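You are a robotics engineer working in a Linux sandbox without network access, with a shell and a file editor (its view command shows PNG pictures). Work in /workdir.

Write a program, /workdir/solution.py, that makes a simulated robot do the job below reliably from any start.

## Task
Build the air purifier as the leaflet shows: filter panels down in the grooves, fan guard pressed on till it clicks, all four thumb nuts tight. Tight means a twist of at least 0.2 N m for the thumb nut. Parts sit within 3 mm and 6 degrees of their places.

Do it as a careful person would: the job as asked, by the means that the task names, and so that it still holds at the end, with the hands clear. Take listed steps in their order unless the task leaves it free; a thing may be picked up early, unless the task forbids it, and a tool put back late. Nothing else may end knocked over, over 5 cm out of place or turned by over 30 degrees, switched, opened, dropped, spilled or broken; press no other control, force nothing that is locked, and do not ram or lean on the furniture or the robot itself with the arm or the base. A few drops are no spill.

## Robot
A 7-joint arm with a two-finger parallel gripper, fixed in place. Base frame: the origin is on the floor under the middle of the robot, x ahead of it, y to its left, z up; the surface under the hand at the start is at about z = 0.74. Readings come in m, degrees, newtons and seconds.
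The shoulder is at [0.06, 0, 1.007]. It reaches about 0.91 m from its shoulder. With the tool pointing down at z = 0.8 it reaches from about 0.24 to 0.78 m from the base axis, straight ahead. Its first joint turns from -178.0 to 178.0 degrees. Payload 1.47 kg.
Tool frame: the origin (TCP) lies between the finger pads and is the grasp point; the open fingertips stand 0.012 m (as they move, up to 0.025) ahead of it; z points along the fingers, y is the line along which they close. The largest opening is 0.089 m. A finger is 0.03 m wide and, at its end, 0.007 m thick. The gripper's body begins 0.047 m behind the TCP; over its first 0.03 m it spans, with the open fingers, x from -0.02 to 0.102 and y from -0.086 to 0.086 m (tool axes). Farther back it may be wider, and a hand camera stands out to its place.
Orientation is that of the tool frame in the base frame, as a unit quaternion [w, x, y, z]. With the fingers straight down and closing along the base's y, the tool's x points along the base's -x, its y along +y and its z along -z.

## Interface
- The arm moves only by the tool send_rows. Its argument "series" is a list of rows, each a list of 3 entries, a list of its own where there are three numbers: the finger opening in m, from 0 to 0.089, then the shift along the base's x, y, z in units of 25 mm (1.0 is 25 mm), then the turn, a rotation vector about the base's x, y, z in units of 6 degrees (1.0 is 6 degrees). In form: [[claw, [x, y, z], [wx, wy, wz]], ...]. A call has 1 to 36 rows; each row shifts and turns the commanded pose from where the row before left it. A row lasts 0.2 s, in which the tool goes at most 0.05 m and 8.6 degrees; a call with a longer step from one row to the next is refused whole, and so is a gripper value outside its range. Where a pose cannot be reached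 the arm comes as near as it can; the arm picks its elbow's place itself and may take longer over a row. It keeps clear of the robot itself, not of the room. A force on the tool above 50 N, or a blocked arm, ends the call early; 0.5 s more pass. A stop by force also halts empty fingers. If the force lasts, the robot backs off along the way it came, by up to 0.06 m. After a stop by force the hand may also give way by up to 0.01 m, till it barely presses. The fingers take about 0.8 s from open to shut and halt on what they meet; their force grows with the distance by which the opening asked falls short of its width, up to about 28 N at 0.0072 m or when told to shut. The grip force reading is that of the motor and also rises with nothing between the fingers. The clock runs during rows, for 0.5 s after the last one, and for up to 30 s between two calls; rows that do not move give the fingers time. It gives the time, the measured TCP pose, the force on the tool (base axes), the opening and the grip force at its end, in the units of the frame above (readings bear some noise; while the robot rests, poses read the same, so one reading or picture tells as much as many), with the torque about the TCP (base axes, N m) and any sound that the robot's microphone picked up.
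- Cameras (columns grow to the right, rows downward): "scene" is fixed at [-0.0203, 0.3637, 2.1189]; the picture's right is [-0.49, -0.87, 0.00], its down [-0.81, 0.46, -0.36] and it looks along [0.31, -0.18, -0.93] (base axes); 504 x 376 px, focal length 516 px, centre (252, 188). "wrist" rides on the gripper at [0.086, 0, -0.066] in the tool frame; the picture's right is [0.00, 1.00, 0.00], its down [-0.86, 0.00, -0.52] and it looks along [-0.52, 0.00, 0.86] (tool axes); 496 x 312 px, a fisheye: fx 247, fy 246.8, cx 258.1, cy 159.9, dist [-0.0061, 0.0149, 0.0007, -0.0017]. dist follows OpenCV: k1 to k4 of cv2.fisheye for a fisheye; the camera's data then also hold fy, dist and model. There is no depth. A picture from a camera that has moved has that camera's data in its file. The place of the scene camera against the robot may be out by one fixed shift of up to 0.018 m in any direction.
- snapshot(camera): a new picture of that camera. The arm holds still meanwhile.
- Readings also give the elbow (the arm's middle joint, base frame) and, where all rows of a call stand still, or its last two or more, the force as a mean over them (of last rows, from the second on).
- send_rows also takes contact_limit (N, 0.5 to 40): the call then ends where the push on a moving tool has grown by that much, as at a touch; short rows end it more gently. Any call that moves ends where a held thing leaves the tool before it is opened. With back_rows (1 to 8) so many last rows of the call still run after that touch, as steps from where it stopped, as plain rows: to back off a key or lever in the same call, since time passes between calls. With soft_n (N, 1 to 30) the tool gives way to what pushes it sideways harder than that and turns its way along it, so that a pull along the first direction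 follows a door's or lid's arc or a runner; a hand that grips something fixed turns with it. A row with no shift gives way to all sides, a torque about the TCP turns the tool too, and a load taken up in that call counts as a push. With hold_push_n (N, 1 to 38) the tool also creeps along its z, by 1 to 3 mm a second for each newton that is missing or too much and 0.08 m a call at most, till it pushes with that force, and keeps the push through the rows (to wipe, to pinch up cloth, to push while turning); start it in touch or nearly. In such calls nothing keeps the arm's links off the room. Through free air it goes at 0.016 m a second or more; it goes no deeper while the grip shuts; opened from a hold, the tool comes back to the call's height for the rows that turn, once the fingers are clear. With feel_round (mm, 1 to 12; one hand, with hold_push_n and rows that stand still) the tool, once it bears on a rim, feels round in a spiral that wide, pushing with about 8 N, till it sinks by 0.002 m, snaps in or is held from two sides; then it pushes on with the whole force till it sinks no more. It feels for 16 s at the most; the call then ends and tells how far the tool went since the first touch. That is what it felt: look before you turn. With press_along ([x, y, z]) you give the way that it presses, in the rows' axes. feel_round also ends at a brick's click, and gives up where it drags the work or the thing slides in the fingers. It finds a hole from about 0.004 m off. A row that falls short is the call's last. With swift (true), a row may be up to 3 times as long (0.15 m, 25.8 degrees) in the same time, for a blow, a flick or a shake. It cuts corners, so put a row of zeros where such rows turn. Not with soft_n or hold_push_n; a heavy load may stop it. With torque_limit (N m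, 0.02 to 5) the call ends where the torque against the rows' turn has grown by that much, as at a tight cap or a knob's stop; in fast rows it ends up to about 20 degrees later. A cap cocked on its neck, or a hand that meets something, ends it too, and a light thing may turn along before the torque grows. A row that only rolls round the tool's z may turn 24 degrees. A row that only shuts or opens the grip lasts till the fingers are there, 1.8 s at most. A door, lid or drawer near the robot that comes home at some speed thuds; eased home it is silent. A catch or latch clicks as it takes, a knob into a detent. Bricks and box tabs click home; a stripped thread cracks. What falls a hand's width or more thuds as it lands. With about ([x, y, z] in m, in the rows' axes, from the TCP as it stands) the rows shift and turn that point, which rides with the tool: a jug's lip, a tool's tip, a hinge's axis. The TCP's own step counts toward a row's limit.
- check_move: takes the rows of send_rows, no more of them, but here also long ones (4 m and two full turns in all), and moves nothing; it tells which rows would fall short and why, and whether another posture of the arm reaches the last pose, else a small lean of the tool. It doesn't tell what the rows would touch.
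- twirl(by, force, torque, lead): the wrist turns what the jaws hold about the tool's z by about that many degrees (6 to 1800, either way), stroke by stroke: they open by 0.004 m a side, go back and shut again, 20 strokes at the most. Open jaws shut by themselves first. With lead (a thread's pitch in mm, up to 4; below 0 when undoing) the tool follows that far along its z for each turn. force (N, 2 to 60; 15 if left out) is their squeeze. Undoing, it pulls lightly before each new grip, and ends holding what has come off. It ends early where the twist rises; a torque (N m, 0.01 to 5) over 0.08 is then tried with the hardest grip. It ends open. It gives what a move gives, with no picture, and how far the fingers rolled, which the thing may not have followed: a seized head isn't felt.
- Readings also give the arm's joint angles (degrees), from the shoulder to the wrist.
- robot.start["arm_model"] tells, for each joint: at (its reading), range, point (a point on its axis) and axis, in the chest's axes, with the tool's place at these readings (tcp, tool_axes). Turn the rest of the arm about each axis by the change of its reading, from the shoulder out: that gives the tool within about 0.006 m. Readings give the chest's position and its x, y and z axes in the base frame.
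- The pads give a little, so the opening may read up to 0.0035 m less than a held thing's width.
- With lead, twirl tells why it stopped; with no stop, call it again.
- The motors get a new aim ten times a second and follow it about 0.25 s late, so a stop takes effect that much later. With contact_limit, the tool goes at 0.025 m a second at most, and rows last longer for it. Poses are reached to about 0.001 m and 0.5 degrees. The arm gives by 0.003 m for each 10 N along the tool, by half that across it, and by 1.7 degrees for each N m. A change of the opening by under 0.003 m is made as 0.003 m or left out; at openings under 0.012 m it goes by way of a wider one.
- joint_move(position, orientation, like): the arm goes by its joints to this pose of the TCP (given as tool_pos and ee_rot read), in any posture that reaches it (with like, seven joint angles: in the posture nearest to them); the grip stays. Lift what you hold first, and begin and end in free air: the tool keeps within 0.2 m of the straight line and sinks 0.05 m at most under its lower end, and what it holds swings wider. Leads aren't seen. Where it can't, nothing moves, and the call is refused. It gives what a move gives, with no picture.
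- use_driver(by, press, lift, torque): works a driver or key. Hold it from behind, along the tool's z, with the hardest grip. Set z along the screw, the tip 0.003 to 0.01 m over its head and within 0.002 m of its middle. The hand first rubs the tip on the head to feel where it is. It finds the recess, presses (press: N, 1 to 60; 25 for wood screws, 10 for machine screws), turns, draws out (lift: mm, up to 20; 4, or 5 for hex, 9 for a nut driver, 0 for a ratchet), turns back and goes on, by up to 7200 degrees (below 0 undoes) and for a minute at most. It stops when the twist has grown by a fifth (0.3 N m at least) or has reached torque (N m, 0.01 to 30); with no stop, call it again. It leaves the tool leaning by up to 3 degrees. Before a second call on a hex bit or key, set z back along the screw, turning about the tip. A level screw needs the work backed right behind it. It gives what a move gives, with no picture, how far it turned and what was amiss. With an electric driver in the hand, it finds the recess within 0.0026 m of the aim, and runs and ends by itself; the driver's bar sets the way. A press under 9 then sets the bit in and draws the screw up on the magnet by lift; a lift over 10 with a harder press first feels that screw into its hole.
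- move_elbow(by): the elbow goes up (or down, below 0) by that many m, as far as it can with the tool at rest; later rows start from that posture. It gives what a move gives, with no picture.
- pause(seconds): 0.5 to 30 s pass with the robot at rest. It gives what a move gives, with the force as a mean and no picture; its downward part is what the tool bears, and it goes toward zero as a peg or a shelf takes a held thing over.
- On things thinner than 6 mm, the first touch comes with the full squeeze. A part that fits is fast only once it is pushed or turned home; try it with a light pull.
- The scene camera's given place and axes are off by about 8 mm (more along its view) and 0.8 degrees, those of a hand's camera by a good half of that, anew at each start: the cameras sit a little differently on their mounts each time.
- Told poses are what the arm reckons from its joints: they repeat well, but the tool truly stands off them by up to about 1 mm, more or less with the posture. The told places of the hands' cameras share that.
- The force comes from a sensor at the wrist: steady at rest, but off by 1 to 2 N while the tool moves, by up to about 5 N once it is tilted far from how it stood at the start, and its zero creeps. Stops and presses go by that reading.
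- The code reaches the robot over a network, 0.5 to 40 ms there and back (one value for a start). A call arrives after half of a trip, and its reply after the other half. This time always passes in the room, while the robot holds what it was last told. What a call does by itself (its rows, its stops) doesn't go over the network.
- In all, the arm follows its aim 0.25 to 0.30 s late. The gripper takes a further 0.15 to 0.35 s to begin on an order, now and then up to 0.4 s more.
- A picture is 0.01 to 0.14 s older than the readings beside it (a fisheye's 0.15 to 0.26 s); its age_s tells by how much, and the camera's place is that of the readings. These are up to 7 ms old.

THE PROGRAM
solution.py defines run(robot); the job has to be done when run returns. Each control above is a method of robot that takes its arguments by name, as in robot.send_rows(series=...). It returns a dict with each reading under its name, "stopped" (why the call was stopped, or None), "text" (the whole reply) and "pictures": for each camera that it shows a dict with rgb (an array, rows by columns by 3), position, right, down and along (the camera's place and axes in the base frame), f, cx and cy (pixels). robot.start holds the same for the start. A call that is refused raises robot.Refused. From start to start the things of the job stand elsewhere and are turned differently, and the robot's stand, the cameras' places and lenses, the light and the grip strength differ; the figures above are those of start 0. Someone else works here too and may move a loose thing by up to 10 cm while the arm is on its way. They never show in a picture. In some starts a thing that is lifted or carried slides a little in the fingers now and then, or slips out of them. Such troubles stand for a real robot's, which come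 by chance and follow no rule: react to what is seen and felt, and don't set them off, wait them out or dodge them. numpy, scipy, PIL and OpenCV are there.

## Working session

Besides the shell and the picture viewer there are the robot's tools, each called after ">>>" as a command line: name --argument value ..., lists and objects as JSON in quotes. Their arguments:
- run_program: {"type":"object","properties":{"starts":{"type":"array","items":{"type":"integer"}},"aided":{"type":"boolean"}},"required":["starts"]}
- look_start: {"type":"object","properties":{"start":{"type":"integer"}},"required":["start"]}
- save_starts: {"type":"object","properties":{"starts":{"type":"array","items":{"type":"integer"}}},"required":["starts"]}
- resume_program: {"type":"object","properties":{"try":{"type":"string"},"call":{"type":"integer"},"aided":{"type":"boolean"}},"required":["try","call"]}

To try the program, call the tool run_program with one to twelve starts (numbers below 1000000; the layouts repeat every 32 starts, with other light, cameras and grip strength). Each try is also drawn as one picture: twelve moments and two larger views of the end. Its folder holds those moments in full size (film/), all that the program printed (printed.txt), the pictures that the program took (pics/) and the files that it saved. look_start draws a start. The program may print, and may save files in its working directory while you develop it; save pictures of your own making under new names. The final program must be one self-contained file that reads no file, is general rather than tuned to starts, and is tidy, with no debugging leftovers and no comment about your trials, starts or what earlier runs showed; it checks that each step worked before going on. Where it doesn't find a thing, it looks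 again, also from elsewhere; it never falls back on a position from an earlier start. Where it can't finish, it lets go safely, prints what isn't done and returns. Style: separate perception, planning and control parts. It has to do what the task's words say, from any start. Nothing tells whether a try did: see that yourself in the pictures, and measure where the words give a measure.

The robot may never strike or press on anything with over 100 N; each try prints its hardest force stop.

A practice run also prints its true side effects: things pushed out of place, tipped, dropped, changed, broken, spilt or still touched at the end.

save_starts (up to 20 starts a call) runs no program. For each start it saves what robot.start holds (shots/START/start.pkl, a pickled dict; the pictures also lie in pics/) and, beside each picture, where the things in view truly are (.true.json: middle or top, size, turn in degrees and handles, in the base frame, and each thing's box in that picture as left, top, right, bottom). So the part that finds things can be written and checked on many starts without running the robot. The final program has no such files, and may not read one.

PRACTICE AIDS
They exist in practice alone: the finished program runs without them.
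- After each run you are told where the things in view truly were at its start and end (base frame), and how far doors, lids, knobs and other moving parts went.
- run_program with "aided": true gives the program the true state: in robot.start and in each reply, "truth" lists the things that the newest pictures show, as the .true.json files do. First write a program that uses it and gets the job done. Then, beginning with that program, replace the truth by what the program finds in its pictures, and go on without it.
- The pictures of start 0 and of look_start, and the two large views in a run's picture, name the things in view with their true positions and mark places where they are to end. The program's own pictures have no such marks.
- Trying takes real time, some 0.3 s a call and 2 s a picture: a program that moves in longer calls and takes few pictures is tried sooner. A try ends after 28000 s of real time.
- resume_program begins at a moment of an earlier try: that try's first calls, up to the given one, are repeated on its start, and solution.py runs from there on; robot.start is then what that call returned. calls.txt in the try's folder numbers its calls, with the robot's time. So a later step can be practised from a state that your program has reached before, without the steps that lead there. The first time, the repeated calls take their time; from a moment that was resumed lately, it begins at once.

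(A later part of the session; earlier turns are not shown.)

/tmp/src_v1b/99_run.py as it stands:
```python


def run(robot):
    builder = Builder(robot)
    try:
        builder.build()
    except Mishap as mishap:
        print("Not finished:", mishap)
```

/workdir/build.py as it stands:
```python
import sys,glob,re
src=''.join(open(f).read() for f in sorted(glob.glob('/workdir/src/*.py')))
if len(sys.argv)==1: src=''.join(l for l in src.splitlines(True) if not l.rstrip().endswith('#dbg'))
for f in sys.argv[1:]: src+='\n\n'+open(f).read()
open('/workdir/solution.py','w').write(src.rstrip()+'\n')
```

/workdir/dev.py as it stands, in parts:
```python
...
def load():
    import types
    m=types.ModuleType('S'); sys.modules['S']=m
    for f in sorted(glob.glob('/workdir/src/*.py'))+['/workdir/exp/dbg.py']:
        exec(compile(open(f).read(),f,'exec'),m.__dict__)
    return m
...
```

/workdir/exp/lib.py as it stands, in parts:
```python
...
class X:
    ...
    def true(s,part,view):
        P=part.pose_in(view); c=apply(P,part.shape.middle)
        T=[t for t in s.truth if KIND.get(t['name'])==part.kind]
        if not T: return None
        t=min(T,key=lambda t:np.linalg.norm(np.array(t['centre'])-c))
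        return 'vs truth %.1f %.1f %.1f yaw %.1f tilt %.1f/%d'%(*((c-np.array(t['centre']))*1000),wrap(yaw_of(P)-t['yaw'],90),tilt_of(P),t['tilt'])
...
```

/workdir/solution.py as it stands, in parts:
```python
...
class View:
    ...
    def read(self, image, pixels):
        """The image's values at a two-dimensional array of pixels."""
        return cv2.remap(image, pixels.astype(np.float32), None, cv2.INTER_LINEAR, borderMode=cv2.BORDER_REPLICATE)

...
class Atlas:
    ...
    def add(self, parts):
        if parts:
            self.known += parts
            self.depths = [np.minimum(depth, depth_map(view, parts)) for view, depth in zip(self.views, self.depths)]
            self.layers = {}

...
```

```bash
cd /workdir && cat src/55_grasp.py
```

```text
# ======================================================================================
# Planning: room for the hand, grasps and places
# ======================================================================================

MARGINS = (0.002, 0.005, 0.009, 0.016)
HEADROOM = 0.018          # what the hand and its load keep over everything on their way, besides the margins
HIGHEST = 1.2
REGRASP_COST, TIP_COST, FAILED_COST = 8.0, 20.0, 12.0


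def box_points(low, high, step):
    """Points on the faces of a box (mm), in m."""
    axes = [np.linspace(a, b, int(np.ceil(abs(b - a) / step)) + 1) for a, b in zip(low, high)]
    points = np.stack(np.meshgrid(*axes, indexing="ij"), -1).reshape(-1, 3)
    return points[(np.isclose(points, low) | np.isclose(points, high)).any(1)] * MM


@lru_cache(maxsize=None)
def hand_points(*openings):
    """Points on the gripper's body, the camera and the fingers at the openings, in the tool's frame."""
    boxes = [((-24, -53, -47), (24, 53, -80), 9), ((-38, -53, -80), (38, 53, -150), 11), ((-42, -53, -150), (42, 53, -260), 18),
             ((-57, -24, -78), (-38, 24, -120), 10), ((38, -7, -82), (80, 7, -127), 10), ((80, -15, -58), (122, 15, -100), 10)]
    for opening, sign in product(openings, (1, -1)):
        half, tip = opening / 2 / MM, fingertip_reach(opening) / MM
        boxes += [((-x, sign * half, tip - front), (x, sign * (half + y), tip - back), step) for x, y, front, back, step in
                  ((15, 8, 0, 10, 6), (15.5, 13, 10, 45, 8), (15, 30, 45, 58, 10), (10, 48, 58, 85, 10))]
    return np.vstack([box_points(*box) for box in boxes])


WRIST_POINTS = 0.06 * unit(box_points((-1, -1, -1), (1, 1, 0), 0.25))


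def swept(tool, points):
    """Points of the tool's frame, and points on the wrist, in the base frame."""
    return np.vstack([apply(tool, points), wrist_centre(tool) + WRIST_POINTS])


def solid_corners(part):
    """Sets of points whose hulls hold the part."""
    shape, ways = part.shape, np.array([heading(angle)[:2] for angle in range(0, 361, 20)])
    solids = [list(product(*zip(low, high))) for low, high in zip(shape.low, shape.high)]
    for x, y, inner, outer, *ends in shape.tubes:
        for sector in [ways[k:k + 2] for k in range(len(ways) - 1)] if inner else [ways]:
            solids.append([[*((x, y) + radius * way), z] for way in sector for radius in (inner, outer) for z in ends])
    return [apply(part.pose, points) for points in solids]


class Relief:
    """The heights of what stands on the table, grown by each of the margins."""

    LOW, SIZE, STEP = np.array([-0.5, -1.0]), (1000, 800), 0.002

    def __init__(self, parts):
        height = np.zeros(self.SIZE, np.float32)
        for points in sorted((s for part in parts for s in solid_corners(part)), key=lambda s: s[:, 2].max()):
            outline = cv2.convexHull(np.round((points[:, :2] - self.LOW) / self.STEP).astype(np.int32))
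            cv2.fillConvexPoly(height, outline, float(points[:, 2].max()))
        self.grown = []
        for margin in MARGINS:
            size = 2 * int(round(margin / self.STEP)) + 1
            grown = cv2.dilate(height, cv2.getStructuringElement(cv2.MORPH_ELLIPSE, (size, size)))
            self.grown.append(np.maximum(grown + min(margin, 0.006), TABLE + 0.0015))

    def overlaps(self, points):
        """How far the points would have to rise to keep each of the margins."""
        cells = np.round((points[:, :2] - self.LOW) / self.STEP).astype(int)
        rows, columns = np.clip(cells[:, ::-1], 0, np.array(self.SIZE) - 1).T
        return np.array([(grown[rows, columns] - points[:, 2]).max() for grown in self.grown])

    def room(self, points):
        """How many of the margins the points keep."""
        return int((self.overlaps(points) < 0).sum())


def least_height(tool, points, relief, height):
    """The least height, from the given one up, at which points of the tool's frame are well above everything."""
    for _ in range(5):
        lacking = relief.overlaps(swept(at_height(tool, height), points))[-1] + HEADROOM
        if lacking > 0:
            height = min(height + 0.005 * np.ceil(lacking / 0.005), HIGHEST)
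    return height


def plan_route(start, end, wrist, points, relief, loaded):
    """The way between two poses on which the given points of the tool's frame stay well above everything.

    An empty hand goes high; a load is raised no sooner, and kept up no longer, than it has to be.
    """
    stations = arc(start, end, wrist)
    needs = np.array([least_height(tool, points, relief, TABLE + (0.0 if loaded else 0.125)) for tool in stations])
    needs[[0, -1]] = np.maximum(needs[[0, -1]], (start[2, 3], end[2, 3]))
    needs = np.minimum(np.maximum.accumulate(needs), np.maximum.accumulate(needs[::-1])[::-1]) if loaded else needs * 0 + needs.max()
    path, height = [start], start[2, 3]
    for here, there, level in zip(stations, stations[1:], np.maximum(needs[:-1], needs[1:])):
        path += lift(here, height, level) + [at_height(there, level)]
        height = level
    return path + lift(end, height, end[2, 3])


class Grasp:
    """A way to hold a part: the tool's pose in the part's frame, and the openings that go with it.

    A part can be built in only from a firm grasp; from any other it is put down and taken anew. Closing, the fingers
    turn the part about the spot till its faces, whose normal is across, lie flat on them.
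    """

    def __init__(self, hold, width, opening, cost, firm=False, across=None, spot=None):
        self.hold, self.width, self.opening, self.cost, self.firm = hold, width, opening, cost, firm
        self.across = hold[:3, 1] if across is None else across * np.sign(across @ hold[:3, 1])
        self.spot = apply(hold, (fingertip_reach(width) - 0.01) * EZ) if spot is None else spot
        self.misfit = np.arccos(min(self.across @ hold[:3, 1], 1))

    def squeezed(self, hold):
        """What becomes of the tool's pose in the part's frame when the fingers close."""
        spot = self.spot + hold[:3, 1] * ((hold[:3, 3] - self.spot) @ hold[:3, 1])
        return pose(self.spot, turning(hold[:3, 1], self.across)) @ pose(-spot) @ hold


@lru_cache(maxsize=None)
def attitude(yaw, lean, roll=0.0):
    """The tool's rotation: turned by yaw, leant about the line along which the fingers close, the camera upward, and rolled."""
    return turn(EZ * np.radians(yaw)) @ DOWN @ turn(EY * np.radians(lean)) @ turn(EX * np.radians(roll))


def pinch(at, yaw, width, lean=0.0, pad=(0.0, 0.0), roll=0.0):
    """The tool with the fingers' lowest corner at the height of a point, and a spot of the pads over it.

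    The spot is given by its x in the tool's frame and its distance from the fingertips.
    """
    rotation, tip = attitude(yaw, lean, roll), fingertip_reach(width)
    position = at - rotation @ (pad[0], 0, tip - pad[1])
    position[2] = at[2] - tip * rotation[2, 2] + 0.015 * abs(rotation[2, 0])
    return pose(position, rotation)


def post_grasps():
    for yaw, lean, twist in product(range(0, 360, 90), range(0, 71, 5), (0, -12, 12, -24, 24)):
        at = (0.062 - 0.010 * np.sin(np.radians(lean))) * EZ
        if not twist:
            yield Grasp(pinch(at, yaw, 0.028, lean, (0, 0.014)), 0.028, 0.044, lean / 20, lean <= 30)
        if lean >= 30:
            hold = pinch(at, yaw + twist, 0.028, lean, (0, 0.008))
            yield Grasp(hold, 0.028, 0.052, lean / 20 + abs(twist) / 8 + 0.6, across=heading(yaw + 90))


def panel_grasps():
    """The firm ones are at the middle of the upper edge, the others anywhere round the frame."""
    for yaw, lean, roll, along in product((0, 180), range(-30, 46, 15), (0, -2, 2, -4, 4, -7, 7), (0, -0.015, 0.015)):
        hold = pinch((along, 0, 0.067 - 0.006 * abs(np.sin(np.radians(lean)))), yaw, 0.012, lean, (0, 0.012), roll)
        yield Grasp(hold, 0.012, 0.028, abs(lean) / 12 + abs(roll) / 1.5 + abs(along) * 80, True, EY)
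    outline = np.array(list(product((-0.056, 0.056), [0.0], (0.0, 0.089))))
    for yaw, lean, roll in product((0, 180), range(-90, 90, 15), (0, -10, 10, -22, 22)):
        rotation = attitude(yaw, lean, roll)
        for x, z in (*product(np.linspace(-0.044, 0.044, 5), [0.077]), *product((-0.044, 0.044), (0.056, 0.034, 0.012))):
            spot, bite = np.array([x, 0, z]), 0.008 - abs(roll) * 0.0002
            if ((spot - outline) @ rotation[:, 2]).max() < 0.045:
                hold = pose(spot - (fingertip_reach(0.012) - bite) * rotation[:, 2], rotation)
                yield Grasp(hold, 0.012, 0.030 + abs(roll) * 0.0007, 3 + abs(lean) / 40 + abs(roll) / 5, False, EY, spot)


def deck_grasps():
    for angle, side in product(range(0, 360, 15), (90, -90)):
        at = 0.0471 * heading(angle) + 0.012 * EZ
        yield Grasp(pinch(at, angle + side, 0.005), 0.005, 0.020, abs(wrap(angle, 90)) / 60, True)


def round_grasps(width, lowest):
    for yaw, lean in product(range(0, 360, 15), range(0, 61, 5)):
        hold = pinch(lowest * EZ, yaw, width, lean, (-0.012 * min(1, lean / 45), 0.003 * min(1, lean / 15)))
        yield Grasp(hold, width, width + 0.016, lean / 15, lean == 0)


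GRASPS = {kind: sorted(grasps, key=lambda grasp: grasp.cost) for kind, grasps in {
    "post": post_grasps(), "panel": panel_grasps(), "deck": deck_grasps(), "fan": round_grasps(0.032, 0.021),
    "guard": round_grasps(0.030, 0.0405), "nut": round_grasps(0.026, 0.0035)}.items()}
# For taking a fallen part: spots on its axis, and the x on the pads at which they may lie.
HANDLES = {"post": (np.linspace(0.005, 0.085, 7), (-0.010, 0.0, 0.010)),
           "nut": ((0.007, 0.0103, 0.0135), np.linspace(-0.012, 0.012, 7))}


def loose_grasps(part):
    """Grasps for a post or a nut that lies anyhow, with fingers that close along a level line."""
    into, lowest, (spots, asides) = inverse(part.pose), part.lowest, HANDLES[part.kind]
    spots = [(along * EZ, apply(part.pose, along * EZ)) for along in spots]
    for yaw, lean in product(range(0, 360, 12), (-35, -25, -12, 0, 15, 30, 45, 55, 65)):
        closing, sine = into[:3, :3] @ heading(yaw + 90), np.sin(np.radians(lean))
        faces = [(0.028, EX), (0.028, EY)] if part.kind == "post" else [(0.026, unit(closing * (1, 1, 0))), (0.016, EZ)]
        width, across = max(faces, key=lambda face: abs(face[1] @ closing))
        misfit = np.arccos(min(abs(across @ closing), 1))
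        if misfit > 0.8 or (part.kind == "post" and abs(closing[2]) > 0.55):
            continue
        for (spot, at), aside in product(spots, asides):
            for depth in {min(most, at[2] - lowest - 0.002) for most in (0.011, 0.005)}:
                inset = (depth - 0.015 * abs(sine) - aside * sine) / np.cos(np.radians(lean))
                if inset > 0.001:
                    tool, opening = pinch(at - depth * EZ, yaw, width, lean, (aside, inset)), round(width + 0.014 + 0.025 * misfit, 3)
                    cost = 2 + 8 * misfit + abs(lean) / 40 + 60 * abs(aside) + 600 * max(0.006 - inset, 0)
                    yield Grasp(into @ tool, width, opening, cost, False, across, spot)


def resting(kind, hold, grasp):
    """How a held part is best put down: the cost of what remains to be done then, and its pose over the table's top.

    A nut may be let go from a little higher up, where the fingers would meet the table.
    """
    shape, points = SHAPES[kind], apply(hold, hand_points(grasp.width, grasp.opening))
    ups = [(0, EZ)] + [(0, -EZ)] * (kind in ("post", "panel"))
    if kind in RESTING:
        ups += [(TIP_COST, unit(-hold[:3, 2] * (1, 1, 0))), (2 * TIP_COST, -EZ)]
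    for cost, up in ups:
        foot = (shape.hull @ up).min()
        drop = max(foot + 0.002 - (points @ up).min(), 0)
        if -hold[:3, 2] @ up > np.cos(np.radians(68)) and drop <= 0.009 * (kind == "nut"):
            rotation = turning(up, EZ)
            return cost + 600 * drop, pose((drop - foot) * EZ - rotation @ shape.middle * (1, 1, 0), rotation)
    return np.inf, None


def way_off(tool):
    """The way in which the fingers leave a part: upward, but along their pads."""
    return unit(EZ - tool[2, 1] * tool[:3, 1])


def backed_off(tool, part, clearance):
    """The tool, moved off the part till the fingertips are so far clear of it."""
    way, tips = way_off(tool), apply(tool, [(x, 0, fingertip_reach(0.02)) for x in (-0.015, 0.015)])
    return drawn_in(shifted(tool, way * ((part.corners @ way).max() + clearance - (tips @ way).min())))


def pose_cost(tool, grasp, relief, rise):
    """What speaks against a pose of the tool that is come to from so much higher up."""
    if not (reachable(tool) and reachable(shifted(tool, rise * EZ))):
        return np.inf
    room = relief.room(swept(tool, hand_points(grasp.width, grasp.opening)))
    stretch = ramp(span(tool), LONGEST - 0.015, LONGEST)
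    return (np.inf, 6.0, 2.0, 0.6, 0.0)[room] + (wrist_angle(tool) / 120) ** 4 + stretch + 2 * (1 + tool[2, 2])


def best_placing(kind, hold, grasp, places, relief):
    """The cheapest way to put a held part on one of the places: its cost, the place's number and the turn."""
    options = [(pose_cost(place @ upright(0, 0, 0, yaw) @ hold, grasp, relief, ENTRY[kind] + 0.015), number, yaw)
               for number, place in places.items() for yaw in range(0, 360, SYMMETRY[kind])]
    return min(options, default=(np.inf, None, 0))


def plan_grasp(part, places, relief, failed=()):
    """The cheapest grasp, with its cost and the part's pose that it goes with. Tool poses that failed are avoided."""
    best, options = (np.inf, None, part.pose), list(product(GRASPS[part.kind], part.twins()))
    if part.doubtful and part.kind in HANDLES:
        options += [(grasp, part.pose) for grasp in loose_grasps(part)]
    for grasp, twin in sorted(options, key=lambda option: option[0].cost):
        if grasp.cost >= best[0]:
            break
        tool, onward = twin @ grasp.hold, np.inf
        cost = grasp.cost + pose_cost(tool, grasp, relief, 0.035)
        if cost < best[0]:
            cost += FAILED_COST * sum(np.abs((tool - other) * (0.03, 0.03, 0.03, 1)).max() < 0.012 for other in failed)
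            if grasp.firm:
                onward = best_placing(part.kind, grasp.hold, grasp, places, relief)[0]
            if onward > REGRASP_COST and cost + REGRASP_COST < best[0]:
                onward = REGRASP_COST + resting(part.kind, grasp.squeezed(grasp.hold), grasp)[0]
            best = min(best, (cost + onward, grasp, twin), key=lambda option: option[0])
    return best


def free_spot(part, hold, grasp, spots, places, relief):
    """A pose on the table to put a held part down in, from which it can well be taken again."""
    rest = resting(part.kind, hold, grasp)[1]
    if rest is None:
        return None
    low, high = part.shape.extent
    around = apply(rest, box_points(low / MM - 12, high / MM + 12, 12)) * (1, 1, 0) + 0.005 * EZ
    funnel = np.array([radius * heading(angle) + 0.6 * radius * EZ for radius in (0.04, 0.07, 0.1) for angle in range(0, 360, 8)])
    turned = tool_yaw(part.pose @ hold) - tool_yaw(rest @ hold) - bearing(part.position)
    options = []
    for spot, yaw in product([spot for spot in spots if 0.3 < radius_of(spot) < 0.68], range(-180, 180, 30)):
        frame = upright(*spot, TABLE, turned + bearing(spot) + yaw)
        room = relief.room(apply(frame, around))
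        if room:
            cost = pose_cost(frame @ rest @ hold, grasp, relief, 0.035) + 1.5 * (len(MARGINS) - room)
            cost += 4 * gap(spot, part.position) + abs(yaw) / 150 + 40 * max(radius_of(spot) - 0.6, 0)
            options.append((cost + 2 * (relief.room(apply(frame, funnel)) == 0), frame @ rest))
    best, tried = (np.inf, None), []
    for cost, place in sorted(options, key=lambda option: option[0]):
        if len(tried) < 6 and cost < best[0] - 2 and not any(np.abs(place - other).max() < 0.05 for other in tried):
            tried.append(place)
            again = part.at(shifted(place, (TABLE - part.at(place).lowest) * EZ))
            again.doubtful = tilt_of(place) % 180 > 1 or (part.kind == "nut" and tilt_of(place) > 1)
            best = min(best, (cost + min(plan_grasp(again, places, relief)[0], 100), place), key=lambda option: option[0])
    return best[1]


def star(radius, points, twists):
    """Strokes that pass close by a centre: their ends (x, y), each with a turn in degrees."""
    step = 180 - 360 / points
    return [np.array([*radius * heading(k * step)[:2], twists[k % len(twists)]]) for k in range(points)]


STROKES = (star(0.0012, 12, (0,)) + star(0.0016, 12, (0.4, 0.4, 0.4, -0.4, -0.4, -0.4))
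           + star(0.0024, 16, (0, 0, 0.8, 0.8, 0, 0, -0.8, -0.8)) + star(0.0038, 20, (0,)))
```

```bash
cd /workdir && cat src/80_builder.py src/99_run.py
```

```text
# ======================================================================================
# Control: looking round, picking, carrying and building in
# ======================================================================================

NAMES = {"post": "corner posts", "panel": "filter panels", "deck": "fan deck", "fan": "fan unit",
         "guard": "fan guard", "nut": "thumb nuts"}          # in the leaflet's order
LOOKOUTS = ((0.48, 1.08), (0.56, 1.03), (0.38, 1.12))        # radius and height of the hand, for one survey after another
WHOLE_TABLE = (-0.35, -0.85), (1.05, 1.0)
LIGHT_PUSH, HARDEST_PRESS = 3.0, 44.0
PUSH_IN = {"post": 5.0, "panel": 5.0}                        # these rub on their way down
STIFFNESS = np.array([4000.0, 4000.0, 2400.0])               # of the arm, in N/m
NUT_PITCH, NUT_TORQUE = 1.0, 0.28
SPARE_STEPS = 12
CLEAR_HEIGHT = 1.03


class Mishap(Exception):
    """A step did not work; the place, if there is one, has to be looked over again."""

    def __init__(self, message, place=None):
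        super().__init__(message)
        self.place = place


class Load:
    """A part in the hand: the grasp that was planned, and the tool's true pose in the part's frame."""

    def __init__(self, part, grasp, hold):
        self.part, self.grasp, self.hold = part, grasp, hold

    def at(self, tool):
        return self.part.at(tool @ inverse(self.hold))


class Builder:
    def __init__(self, robot):
        self.arm, self.scene, self.load = Arm(robot), Scene(), None
        self.finished, self.failed, self.surveys = [], [], 0

    # ---------------------------------------------------------------- moving and looking

    def relief(self, but=()):
        return Relief([part for part in self.scene.parts if part not in but] + self.scene.racks)

    def look(self):
        view = self.arm.look()
        if self.load:
            view.carried.append(self.load.at(view.tool))
        return view

    def check_load(self):
        if self.load and self.arm.width < 0.5 * self.load.grasp.width:
            lost, self.load = self.load.at(self.arm.tool), None
            raise Mishap(f"the {lost.kind} has slipped out of the fingers", lost.middle)

    def go(self, target):
        """Takes the hand, with its load, to a pose over the table."""
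        points = hand_points(round(self.arm.width, 3))
        if self.load:
            low, high = self.load.part.shape.extent
            points = np.vstack([points, apply(inverse(self.load.hold), box_points(low / MM, high / MM, 12))])
        stopped = self.arm.travel(plan_route(self.arm.aim, drawn_in(target), self.arm.wrist, points, self.relief(), bool(self.load)))
        trace(" go", state(self.arm, stopped))  #dbg
        self.check_load()
        if stopped:
            raise Mishap(f"the arm was stopped on its way: {stopped}", self.arm.tool[:3, 3])

    def look_from(self, angle, radius, height, wrist):
        tool = tool_down(at_bearing(angle, radius, height), angle + 180 + wrist)
        self.go(at_height(tool, least_height(tool, hand_points(OPEN), self.relief(), height)))
        if not self.load:
            self.arm.grip(OPEN)
        return self.look()

    def look_over(self, place, height):
        """Pictures of a place from right above it, with the hand turned four ways."""
        way = np.sign(self.arm.wrist) or 1.0
        return [self.look_from(bearing(place), radius_of(place), height, way * wrist) for wrist in (130, 45, -45, -130)]

    def look_closely(self, part):
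        return self.look_over(part.middle, part.corners[:, 2].max() + 0.06 + part.shape.radius)

    def straighten(self):
        if self.arm.wound:
            angle = bearing(self.arm.aim[:3, 3])
            self.go(tool_down(at_bearing(angle, *UPRIGHT_ARM), angle + 180))
            self.arm.unwind()
            trace(" unwound", state(self.arm))  #dbg

    def sweep(self, radius, height):
        """Pictures of the whole table, taken on the way to one end of it and then to the other."""
        angle, way, views = bearing(self.arm.aim[:3, 3]), -np.sign(self.arm.wrist) or 1.0, []
        for way in (way, -way):
            for _ in range(10):
                views.append(self.look_from(angle, radius, height, -90 * way))
                self.scene.palette.learn(views[-1])
                ahead = [at_bearing(angle + way * more, out, TABLE) for more in (22, 26, 30) for out in np.arange(0.35, 0.8, 0.04)]
                if not self.scene.palette.table_shows(views[-1], np.array(ahead)) or abs(angle + 18 * way) > 115:
                    break
                angle += 18 * way
        return views

    def look_round(self, place):
        """Pictures of a place from four sides."""
        angle, radius, way = bearing(place), radius_of(place), np.sign(self.arm.wrist) or 1.0
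        return [self.look_from(angle + side * np.degrees(back / max(radius, 0.4)), np.clip(radius + out, 0.3, 0.6), 1.03, 90 * side)
                for side, back, out in ((way, 0.12, -0.06), (way, -0.02, 0.06), (-way, -0.02, 0.06), (-way, 0.12, -0.06))]

    def calibrate(self, base):
        """Finds how the camera truly sits by looking at the base from four sides; no views if it is not the base."""
        views, mount = self.look_over(base.position, 0.985), self.arm.mount
        fit = Fit([base], views, (), (20, 14, 8, 5, 3, 2), mount=mount)
        trace("calibration", fit.agreement, six(mount.error), versus(base))  #dbg
        if fit.agreement > 0.7:
            return views
        mount.error = np.eye(4)
        return []

    def survey(self):
        """Looks over the whole table, each time from elsewhere, for the parts that are not known."""
        scene, views = self.scene, self.sweep(*LOOKOUTS[self.surveys % len(LOOKOUTS)])
        self.surveys += 1
        if scene.missing("base"):
            for base in find(Atlas(views, scene.palette, *WHOLE_TABLE), "base", 3, least=0.1):
                close = self.calibrate(base) if scene.missing("base") and 0.25 < radius_of(base.position) < 0.66 else []
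                if close:
                    scene.parts.append(base)
                    scene.note(base)
                    views += close
        if scene.missing("base"):
            raise Mishap("the base was not found")
        scene.take_in(views, *WHOLE_TABLE)
        trace("found", [(part.kind, versus(part)[9:24]) for part in scene.parts])  #dbg

    def review(self, place):
        """Looks again at what stands round a place."""
        views = self.look_round(place)
        if gap(place, self.scene.base.position) < 0.25:
            self.scene.find_assembly(views)
        self.scene.take_in(views, place - 0.36, place + 0.36)

    def locate_assembly(self, view):
        """Corrects the pose of what is built so far, with more pictures if the one does not fix it."""
        views, over = [view], self.arm.aim
        aside = 0.07 * over[:3, 1] * np.sign((self.scene.base.position - over[:3, 3]) @ over[:3, 1] + 1e-6)
        for side in (1, -1, 0):
            if self.scene.correct_assembly(views, 0.0003):
                return
            if side:
                self.go(shifted(over, side * aside + 0.04 * EZ))
                views.append(self.look())
        if not self.scene.find_assembly(views + self.look_round(self.scene.base.position)):
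            raise Mishap("the base is not where it was", self.scene.base.position)

    def locate_load(self):
        """Takes a picture and corrects how the part sits in the hand; returns the picture."""
        self.check_load()
        view = self.look()
        self.load.hold = inverse(self.scene.fit_held(view)) @ view.tool
        return view

    # ---------------------------------------------------------------- picking and putting down

    def plan(self, part, but=()):
        """The cost of taking a part, and the grasp for it, if some other parts were not there."""
        cost, grasp, part.pose = plan_grasp(part, self.scene.free_seats(part.kind), self.relief([part, *but]), self.failed)
        return cost, grasp

    def choose(self, kind):
        """The loose part to take next, and the grasp for it: one of the kind, or one that is in the way of that."""
        scene = self.scene
        part = min(scene.loose(kind), key=lambda each: min(self.plan(each)[0], 99) - 100 * scene.on_base(each))
        if part.doubtful and not scene.reconsider(part, self.look_closely(part)):
            raise Mishap(f"there is no {kind} where there seemed to be one", part.middle)
        cost, grasp = self.plan(part)
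        trace(kind, cost, part.position * 1000, "tilt", tilt_of(part.pose), "lean", grasp and np.degrees(lean_of(part.pose @ grasp.hold)))  #dbg
        if grasp:
            return part, grasp
        near = sorted((each for each in scene.loose() if each is not part), key=lambda each: gap(each.middle, part.middle))
        for count, other in enumerate(near[:4] if part.doubtful else ()):
            if self.plan(part, near[:count + 1])[1] and self.plan(other)[1]:
                trace("in the way", other.kind, other.position * 1000)  #dbg
                return other, self.plan(other)[1]
        part.doubtful = True
        raise Mishap(f"no {kind} can be reached", part.position)

    def pick(self, part, grasp):
        arm, scene = self.arm, self.scene

        def over(clearance):
            return backed_off(part.pose @ grasp.hold, part, clearance)

        def give_up(reason):
            part.doubtful = True
            self.failed.append(part.pose @ grasp.hold)
            arm.grip(grasp.opening)
            arm.move(over(0.02), step=0.01)
            raise Mishap(f"the fingers did not {reason} the {part.kind}", part.position)

        arm.grip(grasp.opening)
        self.go(over(0.014))
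        if not scene.confirm(part, [self.look()], (10, 6, 3, 2)):
            give_up("find")
        arm.move(over(0.006), rest=0)
        stopped = arm.follow(line(arm.aim, part.pose @ grasp.hold, 0.004), rest=1, contact_limit=4)
        trace(" down", state(arm, stopped))  #dbg
        if stopped or scene.confirm(part, [self.look()]) is False:
            give_up("get round")
        arm.grip(0.0)
        trace(" shut", state(arm))  #dbg
        if not -0.004 < arm.width - grasp.width < 0.005 + 0.025 * grasp.misfit:
            give_up("close on")
        scene.parts.remove(part)
        self.load = Load(part, grasp, grasp.squeezed(inverse(part.pose) @ arm.tool))
        trace("  hold", diff(self.load.hold, grasp.hold), versus(self.load.at(arm.tool)))  #dbg

    def let_go(self, place):
        """Opens the fingers, draws them off and takes the part as standing at the place."""
        arm, part, grasp = self.arm, self.load.part, self.load.grasp
        self.load, part.pose = None, place
        self.scene.parts.append(part)
        arm.grip(grasp.opening)
        arm.move(backed_off(arm.aim, part, 0.02), step=0.01)
        return part

    def put_down(self):
        """Stands the load on a free spot of the table, well within reach."""
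        arm, load = self.arm, self.load
        seats = self.scene.free_seats(load.part.kind)
        place = free_spot(load.at(arm.tool), load.hold, load.grasp, self.scene.spots(), seats, self.relief())
        if place is None:
            raise Mishap(f"there is no free spot for the {load.part.kind}")
        self.go(shifted(place @ load.hold, 0.025 * EZ))
        self.locate_load()
        arm.move(shifted(place @ load.hold, 0.022 * EZ))
        stopped = arm.lower(0.032)
        trace(" put down", state(arm, stopped))  #dbg
        self.check_load()
        self.let_go(shifted(place, (TABLE - load.part.at(place).lowest) * EZ))

    # ---------------------------------------------------------------- building in

    def insert(self):
        """Carries the load to the best free seat and lowers it in."""
        arm, scene, load, kind = self.arm, self.scene, self.load, self.load.part.kind
        cost, seat, yaw = best_placing(kind, load.hold, load.grasp, scene.free_seats(kind), self.relief())
        if cost == np.inf:
            return self.put_down()

        def place():
            return scene.free_seats(kind)[seat] @ upright(0, 0, RESTS_AT[kind], yaw)

        def over(clearance):
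            return shifted(place() @ load.hold, (ENTRY[kind] - RESTS_AT[kind] + clearance) * EZ)

        self.go(over(0.022))
        self.locate_assembly(self.locate_load())
        if gap(arm.aim[:3, 3], over(0)[:3, 3]) > 0.02:
            self.go(over(0.022))
        arm.move(over(0.010))
        self.locate_load()
        arm.move(over(0.004), rest=3)
        if not self.work_in(place()):
            arm.move(shifted(arm.aim, (over(0.02)[2, 3] - arm.aim[2, 3]) * EZ), step=0.004)
            raise Mishap(f"the {kind} did not go in", scene.base.position)
        part = self.let_go(place())
        part.seat, part.doubtful = seat, False
        self.inspect(part)

    def work_in(self, place):
        """Lowers the load onto its place. Where it catches, slides it about under a light push till it sinks."""
        arm, load = self.arm, self.load
        unloaded, lowest, centre, stroke = arm.force, np.inf, np.zeros(3), 0
        while stroke < len(STROKES) and gap(load.at(arm.tool).position, place[:3, 3]) < 0.012:
            if arm.force[2] - unloaded[2] < LIGHT_PUSH / 2:
                stopped = arm.lower(load.at(arm.aim).position[2] - place[2, 3] + 0.004, PUSH_IN.get(load.part.kind, LIGHT_PUSH))
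                trace(" lowered", state(arm, stopped))  #dbg
            self.check_load()
            if arm.tool[2, 3] < lowest - 0.002:
                wedged = self.give_way(unloaded, 1.5)
                aimed = inverse(place) @ load.at(arm.aim).pose
                lowest, centre, stroke = arm.tool[2, 3], np.array([*aimed[:2, 3], yaw_of(aimed)]), 0
                if self.is_down(place):
                    return True
                if wedged:
                    continue
            elif stroke % 8 == 4 and self.is_down(place):
                return True
            x, y, yaw = centre + STROKES[stroke]
            target = place @ upright(x, y, 0, yaw) @ load.hold
            self.slide(target, unloaded)
            centre[:2] += 0.5 * ((arm.aim[:3, 3] - target[:3, 3]) @ place[:3, :2])
            stroke += 1
        return False

    def is_down(self, place):
        """Whether the load is as low as its place, allowing that it may have slid in the fingers."""
        def height():
            return self.load.at(self.arm.tool).corners[::2, 2].max() - place[2, 3]

        if height() < 0.016:
            self.locate_load()
        trace(" height", height() * 1000)  #dbg
        return height() < 0.0033 and (self.load.part.kind != "nut" or self.held_sideways())

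    def slide(self, target, unloaded):
        """Slides the load to a pose over the target under a light push, and gives way to what blocks it."""
        arm, load = self.arm, self.load
        deeper = (LIGHT_PUSH - arm.force[2] + unloaded[2]) / STIFFNESS[2]
        if abs(deeper) > 0.0004:
            arm.follow([shifted(arm.aim, -np.clip(deeper, -0.002, 0.0015) * EZ)])
        target = shifted(target, (load.at(arm.aim).position[2] - load.at(target).position[2]) * EZ)
        stopped = arm.follow(line(arm.aim, target, 0.0006, 0.3), rest=2, contact_limit=3.5)
        trace("  slide", arm.force - unloaded, state(arm, stopped))  #dbg
        self.give_way(unloaded, 2.5)

    def give_way(self, unloaded, least):
        """Yields to a sideways push on the tool if it is that hard, and tells so."""
        sideways = (self.arm.force - unloaded) * (1, 1, 0)
        if np.linalg.norm(sideways) > least:
            self.arm.follow([shifted(self.arm.aim, sideways / STIFFNESS)], rest=2)
            trace("   gave way", self.arm.force - unloaded)  #dbg
        return np.linalg.norm(sideways) > least

    def held_sideways(self):
        """Whether something holds the load from two sides, as a rod does a nut."""
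        arm, middle, pushes = self.arm, self.arm.aim, []
        for side in (1, -1):
            arm.follow(line(arm.aim, shifted(middle, side * 0.0021 * middle[:3, 1]), 0.0007), rest=3)
            pushes.append(arm.force @ middle[:3, 1])
        arm.follow(line(arm.aim, middle, 0.0007), rest=2)
        trace("  sideways", np.array(pushes), state(arm))  #dbg
        return pushes[1] - pushes[0] > 3.0

    def inspect(self, part):
        """Checks that a part sits in its place, from more sides if one picture does not show so."""
        def shown_by(views):
            self.scene.correct_assembly(views, 0.0005)
            return self.scene.sits(part, views)

        if (part.doubtful or not shown_by([self.look()])) and not shown_by(self.look_closely(part)):
            self.scene.parts.remove(part)
            raise Mishap(f"the {part.kind} does not sit in its place", part.position)
        part.doubtful = False

    def come_over(self, part, height):
        """Takes the upright hand to a height over a built-in part, turned as suits the arm, and finds the part anew."""
        arm, grasp = self.arm, GRASPS[part.kind][0]
        if gap(arm.aim[:3, 3], part.position) > 0.005:
            yaw = best_placing(part.kind, grasp.hold, grasp, {0: part.pose}, self.relief(but=[part]))[2]
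            self.go(backed_off(part.pose @ upright(0, 0, 0, yaw) @ grasp.hold, part, 0.02))
            arm.grip(grasp.opening)
            self.scene.correct_assembly([self.look()], 0.0005)
        return tool_down(part.position + height * EZ, tool_yaw(arm.aim))

    def press(self, guard):
        """Presses on the guard's knob, harder and harder, till it clicks."""
        arm = self.arm
        knob = self.come_over(guard, guard.shape.extent[1][2] + fingertip_reach(0.0))
        arm.grip(0.0)
        arm.move(shifted(knob, 0.008 * EZ), rest=3)
        unloaded = arm.force
        arm.sounds.clear()
        arm.lower(0.012, 4)
        for _ in range(30):
            push = arm.force - unloaded
            trace(" press", state(arm))  #dbg
            if any(arm.sounds) or push[2] > HARDEST_PRESS or (arm.reading["stopped"] and push[2] > 20):
                break
            arm.follow([shifted(arm.aim, 0.7 * push * (1, 1, 0) / STIFFNESS - EZ * (0.003 if push[2] < 30 else 0.0015))], rest=2)
        arm.move(shifted(knob, 0.03 * EZ), step=0.008)
        if not any(arm.sounds):
            raise Mishap("the guard did not click")

    def tighten(self, nut):
        """Screws down a nut that sits on its rod, till the twist has risen to the torque."""
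        arm, stopped = self.arm, None
        arm.grip(GRASPS["nut"][0].opening)
        round_it = self.come_over(nut, fingertip_reach(0.026) + 0.0035)
        arm.move(shifted(round_it, 0.018 * EZ))
        if arm.follow(line(arm.aim, round_it, 0.004), rest=1, contact_limit=4):
            arm.move(shifted(round_it, 0.03 * EZ), step=0.01)
            raise Mishap("the fingers did not get round the nut", nut.position)
        for _ in range(5):
            if not stopped:
                stopped = arm.twirl(by=1440, lead=NUT_PITCH, torque=NUT_TORQUE)
                trace(" twirl", arm.reading["fingers rolled"], arm.reading["strokes"], state(arm), stopped)  #dbg
        arm.grip(GRASPS["nut"][0].opening)
        arm.move(shifted(arm.aim, 0.035 * EZ), step=0.01)
        if "rose to the torque" not in (stopped or ""):
            self.scene.parts.remove(nut)
            raise Mishap(f"the nut did not get tight: {stopped}", nut.position)

    def fasten(self, part):
        """Presses or screws home a part that needs it, and checks that it has gone down."""
        if part.doubtful:
            self.inspect(part)
        if part.kind in ("guard", "nut"):
            (self.press if part.kind == "guard" else self.tighten)(part)
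            part.pose = shifted(part.pose, -RESTS_AT[part.kind] * EZ)
            self.inspect(part)
        self.finished.append(part)

    # ---------------------------------------------------------------- the whole job

    def done(self, kind):
        return sum(part in self.finished for part in self.scene.all(kind)) == len(SEATS[kind])

    def next_step(self, kind):
        scene = self.scene
        checkpoint(self, kind)  #dbg
        self.straighten()
        unfastened = [part for part in scene.all(kind) if part.seat is not None and part not in self.finished]
        if unfastened:
            self.fasten(unfastened[0])
        elif not scene.loose(kind):
            self.survey()
            if not scene.loose(kind) and scene.free_seats(kind):
                raise Mishap(f"no {kind} was found")
        else:
            part, grasp = self.choose(kind)
            self.pick(part, grasp)
            (self.insert if grasp.firm and part.kind == kind else self.put_down)()

    def recover(self, mishap):
        """Frees the hand and looks at what has become of things."""
        trace("MISHAP", mishap)  #dbg
        try:
            if self.load:
                self.load.part.doubtful = True
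                self.put_down()
            if mishap.place is not None and not self.scene.missing("base"):
                self.review(mishap.place)
        except Mishap as further:
            if self.load:
                raise
            self.recover(further)

    def build(self):
        for kind in NAMES:
            steps, last = 0, "it took too many steps"
            while not self.done(kind):
                steps += 1
                if steps > 3 * len(SEATS[kind]) + SPARE_STEPS:
                    raise Mishap(last)
                try:
                    self.next_step(kind)
                except Mishap as mishap:
                    last = str(mishap)
                    self.recover(mishap)

    def withdraw(self):
        """Sets down what the hand still holds, if need be right below it, and takes the hand clear."""
        arm = self.arm
        if self.load:
            try:
                self.put_down()
            except Mishap:
                if self.load:
                    arm.lower(self.load.at(arm.aim).lowest - TABLE + 0.015)
                    self.let_go(self.load.at(arm.tool).pose)
        arm.move(at_height(arm.aim, max(arm.aim[2, 3], CLEAR_HEIGHT)))


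def run(robot):
    builder = Builder(robot)
    for stage in (builder.build, builder.withdraw):
        try:
            stage()
        except (Mishap, robot.Refused) as trouble:
            print("Stopped:", trouble)
    undone = [name for kind, name in NAMES.items() if not builder.done(kind)]
    print("Not done: " + ", ".join(undone) if undone else "The air purifier is built.")
```

```bash
cd /workdir && cat exp/dbg.py exp/drop.py exp/cfg.py g.sh t8.py t9.py mkresume.py dev.py; cat tmp/a1.py; ls runs; nproc; python -m pyflakes --version
```

```text
import pickle as _pickle, time as _time, traceback as _tb
_KIND={'purifier base':'base','corner post':'post','filter panel':'panel','fan deck':'deck','fan unit':'fan','fan guard':'guard','thumb nut':'nut'}
_OUT=[]; _LOG=[]; _TRUTH=[[]]
def trace(*a):
    if _OUT: print(*[(' '.join('%.1f'%v for v in x).join('[]') if isinstance(x,np.ndarray) else '%.2f'%x if isinstance(x,(float,np.floating)) else x) for x in a],file=_OUT[0],flush=True)
def six(m): return np.r_[m[:3,3]*1000,np.degrees(rotvec(m))]
def diff(a,b): return np.r_[(a[:3,3]-b[:3,3])*1000,np.degrees(rotvec(a@inverse(b)))]
def versus(part):
    c=part.middle; T=[t for t in _TRUTH[0] if _KIND.get(t['name'])==part.kind]
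    if not T: return ''
    t=min(T,key=lambda t:np.linalg.norm(np.array(t['centre'])-c))
    return 'vs truth %.1f %.1f %.1f yaw %.1f tilt %.1f/%d'%(*((c-np.array(t['centre']))*1000),0 if part.kind in ROUND else wrap(yaw_of(part.pose)-t['yaw'],90),tilt_of(part.pose),t['tilt'])
def state(a,stop=None):
    return '#%d t%d z%.1f off[%.1f %.1f %.1f] F[%.1f %.1f %.1f] w%.1f j[%d %d %d %d] %s %s'%(_CALLS[0],a.reading['time_s'],(a.tool[2,3]-TABLE)*1000,*diff(a.tool,a.aim)[:3],*a.force,a.width*1000,*(a.reading['joint angles'][k] for k in (0,1,2,6)),(stop or '').replace('the force on the tool changed by as much as was asked','touch').split('; the commanded')[0][:110],a.reading.get('heard',''))
_CALLS=[0]
class _Spy:
    def __init__(s,r): s.r=r; s.start=r.start; s.Refused=r.Refused; _TRUTH[0]=r.start.get('truth',[])
    def __getattr__(s,n):
        def f(**k):
            out=getattr(s.r,n)(**k); _CALLS[0]+=1
            if out.get('truth'): _TRUTH[0]=out['truth']
            if out.get('heard'): trace('HEARD',out['heard'],_CALLS[0])
            return out
        return f
_look=Builder.look
def _logged_look(s):
    v=_look(s); _B[:]=[s]
    _LOG.append(dict(call=_CALLS[0],rgb=v.rgb.astype(np.uint8),told=v.told,width=s.arm.width,truth=_TRUTH[0],parts=[(p.kind,p.pose.copy(),p.seat) for p in s.scene.parts],held=[(p.kind,p.pose.copy()) for p in v.carried[1:]]))
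    return v
_B=[]; Builder.look=_logged_look
_run=run
def run(robot):
    _OUT.append(open('out.txt','w')); t0=_time.process_time()
    try: _run(_Spy(robot))
    except Exception: trace(_tb.format_exc()); print('CRASH')
    finally:
        trace('cpu',_time.process_time()-t0)
        if _B:
            m=_B[0].arm.mount; pic={k:v for k,v in robot.start['pictures']['wrist'].items() if k!='rgb'}
            _pickle.dump(dict(log=_LOG,told=m.told,error=m.error,pic=pic),open('log.pkl','wb'))
_CK=[]
def checkpoint(b,kind):
    a=b.arm; trace('STEP',kind,_CALLS[0])
    _CK.append(dict(call=_CALLS[0],kind=kind,aim=a.aim,opening=a.opening,error=a.mount.error,told=a.mount.told,parts=[(p.kind,p.pose,p.seat,p in b.finished,p.doubtful) for p in b.scene.parts],racks=[p.pose for p in b.scene.racks],places=list(b.scene.places),pal=(b.scene.palette.table,list(b.scene.palette.samples))))
    _pickle.dump(_CK,open('ck.pkl','wb'))
_PLAN={}
_binit2=Builder.__init__
def _bi2(s,robot):
    _binit2(s,robot); g=np.random.default_rng(int(s.arm.reading['pictures']['wrist']['rgb'].sum())%100000); _PLAN['g']=g
    for k,(n,p) in DROPS.items(): _PLAN[k]=[g.random()<p for _ in range(n)]
Builder.__init__=_bi2
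_pick=Builder.pick
def _pk(s,part,grasp):
    _pick(s,part,grasp); q=_PLAN.get(part.kind); s.todrop=bool(q and not part.doubtful and q.pop(0))
Builder.pick=_pk
_travel=Arm.travel
def _tv(a,path):
    b=_B[0] if _B else None
    if b and b.load and b.todrop:
        b.todrop=False; poses=[step for p,q in zip(path,path[1:]) for step in line(p,q,0.03,8.3)]
        k=max(1,int(len(poses)*_PLAN['g'].uniform(0.15,1))); a.follow(poses[:k],rest=1); trace('FORCED DROP',b.load.part.kind,k,len(poses),b.load.at(a.tool).position*1000)
        a.grip(b.load.grasp.width+0.014); a.grip(0.0); a.regain_track()
        if a.width>0.5*b.load.grasp.width: trace('still held'); return _travel(a,[a.aim]+poses[k:])
        return None
    return _travel(a,path)
Arm.travel=_tv
DROPS=dict(post=(2,1),nut=(3,1),deck=(1,.5),fan=(1,.6),guard=(1,.6))
#!/bin/bash
# g.sh run pattern
grep -nE "${2:-MISHAP|HEARD|calibration|Error|elbow|cpu}" runs/$1/out.txt | cut -c1-${3:-150}
import dev,numpy as np,sys,time,pickle,io
S=dev.load()
def run(d,calls,kind,verbose=0,drop=None):
    V=dev.logged(S,d); views=[V[c] for c in calls]; pal=S.Palette()
    for c in sorted(V)[:12]: pal.learn(V[c])
    S._TRUTH[0]=[t for v in views for t in v.truth]
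    out=io.StringIO(); S._OUT[:]=[out]
    c=np.mean([v.tool[:3,3] for v in views],0); t0=time.time()
    at=S.Atlas(views,pal,c-0.4,c+0.4); known=[p for p in views[-1].parts if not (drop and p.kind==kind and p.seat is None)]; at.add(known)
    F=S.find_anyhow(at,kind)
    if verbose: print('\n'.join(l[11:] for l in sorted(out.getvalue().splitlines(),key=lambda l:-float(l.split()[4]))[:verbose]))
    print(d,calls[0],kind,'%.1fs'%(time.time()-t0),[S.versus(p)[9:] for p in F])
    return views,F,known
if __name__=='__main__':
    V=dev.logged(S,'017_start6'); print([c for c in V if 378<c<392 or 670<c<735])
import dev,numpy as np,pickle,sys,time,io
t0=time.time(); S=dev.load(); print('load %.1f'%(time.time()-t0),{k:len(v) for k,v in S.GRASPS.items()},len(S.hand_points(0.028,0.044)))
def builder(run,idx=-1,call=None):
    C=pickle.load(open(f'runs/{run}/ck.pkl','rb')); c=C[idx] if call is None else [c for c in C if c['call']==call][-1]; b=S.Builder.__new__(S.Builder); b.scene=S.Scene(); b.failed=[]; b.finished=[]
    for k,p,seat,fin,*d in c['parts']:
        q=S.Part(k,p); q.seat=seat; q.doubtful=bool(d and d[0]); b.scene.parts.append(q)
    b.scene.racks=[S.Part('rack',p) for p in c['racks']]; b.scene.places=list(c['places']); return b
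def chain(b,p,n=4):
    for i in range(n):
        t=time.time(); cost,g=b.plan(p); t1=time.time()-t
        if not g:
            near=sorted((e for e in b.scene.loose() if e is not p),key=lambda e:S.gap(e.middle,p.middle))
            print('   none %.1fs; blockers'%t1,[(near[k].kind,round(b.plan(p,near[:k+1])[0],1)) for k in range(min(4,len(near)))]); return
        T=p.pose@g.hold; print('   cost %.1f g%.1f firm %s lean %.0f cam %s misfit %.0f spot %s tilt %.0f  %.1fs'%(cost,g.cost,g.firm,S.tilt_of(-T),'up' if T[2,0]>0 else 'dn',np.degrees(g.misfit),np.round(g.spot*1000),S.tilt_of(p.pose),t1),end='')
        if g.firm and cost<16: print(); return
        b.scene.parts.remove(p); h=g.squeezed(g.hold); t=time.time(); pl=S.free_spot(p.at(T@S.inverse(h)),h,g,b.scene.spots(),b.scene.free_seats(p.kind),b.relief()); b.scene.parts.append(p)
        if pl is None: print(' no spot'); return
        p.pose=S.shifted(pl,(S.TABLE-p.at(pl).lowest)*S.EZ); print(' -> put',np.round(p.middle*1000),'tilt %.0f lean %.0f %.1fs'%(S.tilt_of(pl),S.tilt_of(-(pl@h)),time.time()-t))
if __name__=='__main__':
    for run in sys.argv[1:]:
        b=builder(run)
        for p in [p for p in b.scene.loose() if p.doubtful]:
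            print(run,p.kind,np.round(p.middle*1000)); chain(b,p)
import sys,pickle,base64
ck=[c for c in pickle.load(open(f'runs/{sys.argv[1]}/ck.pkl','rb')) if c['call']==int(sys.argv[2])][-1]
ck['pal']=(ck['pal'][0],[s[::20] for s in ck['pal'][1]])
open('exp/resume.py','w').write('''import base64 as _b64
_ST=_pickle.loads(_b64.b64decode(%r))
_binit=Builder.__init__
def _bi(s,robot):
    if 'wrist' not in robot.start['pictures']: robot.start=robot.snapshot(camera='wrist')
    _binit(s,robot); c=_ST; a=s.arm; a.aim=c['aim']; a.opening=c['opening']; a.mount.error=c['error']; a.mount.told=c['told']; s.surveys=1
    for k,p,seat,fin,*d in c['parts']:
        q=Part(k,p); q.seat=seat; q.doubtful=bool(d and d[0]); s.scene.parts.append(q)
        if fin: s.finished.append(q)
    s.scene.racks=[Part('rack',p) for p in c['racks']]; s.scene.places=list(c['places']); s.scene.palette.table,s.scene.palette.samples=c['pal']
    _CALLS[0]=c['call']
Builder.__init__=_bi
'''%base64.b64encode(pickle.dumps(ck)))
import pickle, numpy as np, cv2
from PIL import Image
def sheet(ims, path, cols=2, scale=2, gain=1.0):
    ims=[cv2.resize(np.clip(i.astype(np.float32)*gain,0,255).astype(np.uint8),None,fx=scale,fy=scale,interpolation=cv2.INTER_CUBIC) if scale!=1 else i for i in ims]
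    h=max(i.shape[0] for i in ims); w=max(i.shape[1] for i in ims)
    rows=(len(ims)+cols-1)//cols
    W=np.zeros((rows*h,cols*w,3),np.uint8)
    for k,i in enumerate(ims):
        W[(k//cols)*h:(k//cols)*h+i.shape[0],(k%cols)*w:(k%cols)*w+i.shape[1]]=i
    Image.fromarray(W).save(path)

import glob, sys
def load():
    import types
    m=types.ModuleType('S'); sys.modules['S']=m
    for f in sorted(glob.glob('/workdir/src/*.py'))+['/workdir/exp/dbg.py']:
        exec(compile(open(f).read(),f,'exec'),m.__dict__)
    return m
KIND={'purifier base':'base','corner post':'post','filter panel':'panel','fan deck':'deck','fan unit':'fan','fan guard':'guard','thumb nut':'nut'}
def truth_parts(S,truth):
    return [S.Part(KIND[t['name']],S.upright(t['centre'][0],t['centre'][1],t['foot_top_z'][0],t['yaw'])) for t in truth if t['name'] in KIND]
def overlay(S,view,parts,others=None,scale=3,reach=3,gain=1.0,crop=None):
    im=cv2.resize(np.clip(view.rgb*gain,0,255).astype(np.uint8),None,fx=scale,fy=scale,interpolation=cv2.INTER_CUBIC)
    for p in parts:
        pts,px,n,look=S.visible_edges(view,p,parts if others is None else others)
        if not len(px): continue
        off,ok=S.find_edges(view,px,n,look,reach)
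        for q,o,k in zip(px,off,ok):
            c=(0,255,0) if k and abs(o)<0.8 else ((255,160,0) if k else (255,0,0))
            cv2.circle(im,tuple(int(v) for v in np.round(((q+0.5)*scale-0.5)*8)),10,c,-1,cv2.LINE_AA,3)
    if crop is not None:
        im=im[crop[1]*scale:crop[3]*scale,crop[0]*scale:crop[2]*scale]
    return im

def logged(S,d):
    G=pickle.load(open(glob.glob(f'/workdir/runs/{d}/log.pkl')[0],'rb')); m=S.Mount(G['told']); m.error=G['error']; out={}
    for e in G['log']:
        P=[]
        for k,p,seat in e['parts']:
            q=S.Part(k,p); q.seat=seat; P.append(q)
        T=e['told']; v=S.View(dict(G['pic'],rgb=e['rgb'],position=T[:3,3],right=T[:3,0],down=T[:3,1],along=T[:3,2]),m,e['width'])
        v.carried+=[S.Part(k,p) for k,p in e['held']]; v.parts=P; v.truth=e['truth']; out[e['call']]=v
    return out
import sys; sys.path.insert(0,'/workdir')
from t8 import *
run('017_start6',[381,383,385,387],'nut',8,True)
run('017_start6',[682,684,686,688],'nut',8,True)
run('017_start6',[718,720,722,724],'nut',8,True)
run('017_start6',[726,728,730,732],'nut',8,True)
002_start9
003_start9
004_start9
005_start9
006_start0
006_start1
006_start10
006_start13
006_start15
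006_start2
006_start3
006_start4
006_start6
006_start8
007_start9
008_start9
009_start9
010_start9
011_start0
011_start1
011_start2
011_start3
011_start4
011_start5
011_start6
011_start7
012_start9
013_start9
014_start9
015_start9
016_start1
016_start9
017_start0
017_start10
017_start11
017_start12
017_start13
017_start2
017_start3
017_start4
017_start5
017_start6
017_start7
017_start8
018_start2
019_start14
019_start15
019_start33
019_start35
019_start36
019_start41
020_start0
2
python3.13: No module named pyflakes
```

```bash
cd /workdir && cat > lint.py <<'EOF'
import ast,sys,builtins,re,symtable
src=open('solution.py').read(); t=ast.parse(src)
top=set()
for n in t.body:
    if isinstance(n,(ast.FunctionDef,ast.ClassDef)): top.add(n.name)
    elif isinstance(n,ast.Assign):
        for x in n.targets: top|={y.id for y in ast.walk(x) if isinstance(y,ast.Name)}
    elif isinstance(n,(ast.Import,ast.ImportFrom)): top|={(a.asname or a.name) for a in n.names}
def walk(s):
    for y in s.get_symbols():
        if y.is_global() and y.is_referenced() and y.get_name() not in top and not hasattr(builtins,y.get_name()): print('undefined',y.get_name(),s.get_name())
        if s.get_type()=='function' and y.is_local() and not y.is_referenced() and y.get_name() not in ('_','self') and not any(y.get_name() in c.get_identifiers() for c in s.get_children()): print('unused local',y.get_name(),s.get_name())
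    for c in s.get_children(): walk(c)
walk(symtable.symtable(src,'s','exec'))
names=top|{n.name for n in ast.walk(t) if isinstance(n,ast.FunctionDef)}
for n in sorted(names):
    if len(re.findall(r'\b'+n+r'\b',src))<2 and not n.startswith('__') and n!='run': print('unused',n)
print('lines',src.count('\n'),'longest',max(map(len,src.splitlines())))
EOF
python build.py && python lint.py; python - <<'EOF'
import json
for t in json.load(open('/workdir/'+__import__('glob').glob('shots/*/pics/*scene.true.json')[0]))['things'] if 0 else []: pass
import glob; f=glob.glob('/workdir/shots/*/pics/*scene*.true.json')[0]; d=json.load(open(f)); d=d if isinstance(d,list) else list(d.values())[0]
for t in d:
    if t['name'] in ('filter holder','filter panel'): print(t)
EOF
grep -n "FORCED\|MISHAP" runs/019_start36/out.txt | head
```

```text
undefined corner top
undefined yaw top
undefined kind top
undefined grasps top
unused local .0 genexpr
unused local .0 genexpr
unused local .0 genexpr
unused local .0 genexpr
unused local .0 genexpr
unused local .0 genexpr
unused local .0 genexpr
unused local .0 genexpr
unused local scene __init__
unused local .0 genexpr
unused local .0 genexpr
unused local .0 genexpr
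unused local .0 genexpr
unused local points depth_map
unused local palette __init__
unused local .0 genexpr
unused local views settle
unused local others settle
unused local reaches settle
unused local .0 genexpr
unused local .0 genexpr
unused local .0 genexpr
unused local .0 genexpr
unused local kind all
unused local kind loose
unused local part without
unused local taken free_seats
unused local hull spots
unused local .0 genexpr
unused local .0 genexpr
unused local .0 genexpr
unused local .0 genexpr
unused local views sits
unused local .0 genexpr
unused local .0 genexpr
unused local tool lift
unused local step box_points
unused local sign hand_points
unused local half hand_points
unused local tip hand_points
unused local x solid_corners
unused local y solid_corners
unused local outer solid_corners
unused local ends solid_corners
unused local .0 genexpr
unused local rows overlaps
unused local columns overlaps
unused local points plan_route
unused local relief plan_route
unused local lowest loose_grasps
unused local kind best_placing
unused local hold best_placing
unused local grasp best_placing
unused local relief best_placing
unused local .0 genexpr
unused local .0 genexpr
unused local radius star
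unused local twists star
unused local step star
unused local but relief
unused local place look_over
unused local height look_over
unused local way look_over
unused local angle look_round
unused local radius look_round
unused local cost choose
unused local .0 genexpr
unused local stopped put_down
unused local stopped work_in
unused local stopped slide
unused local .0 genexpr
lines 2103 longest 134
80:FORCED DROP post 15 40 [600.2 196.3 762.9]
223:MISHAP the post did not go in
333:FORCED DROP post 18 36 [474.2 168.0 863.1]
335:MISHAP the post has slipped out of the fingers
610:MISHAP there is no post where there seemed to be one
737:MISHAP there is no post where there seemed to be one
888:MISHAP no post was found
993:MISHAP there is no post where there seemed to be one
1090:MISHAP there is no post where there seemed to be one
1223:MISHAP no post was foundTraceback (most recent call last):
  File "<stdin>", line 4, in <module>
TypeError: 'float' object is not iterable
```

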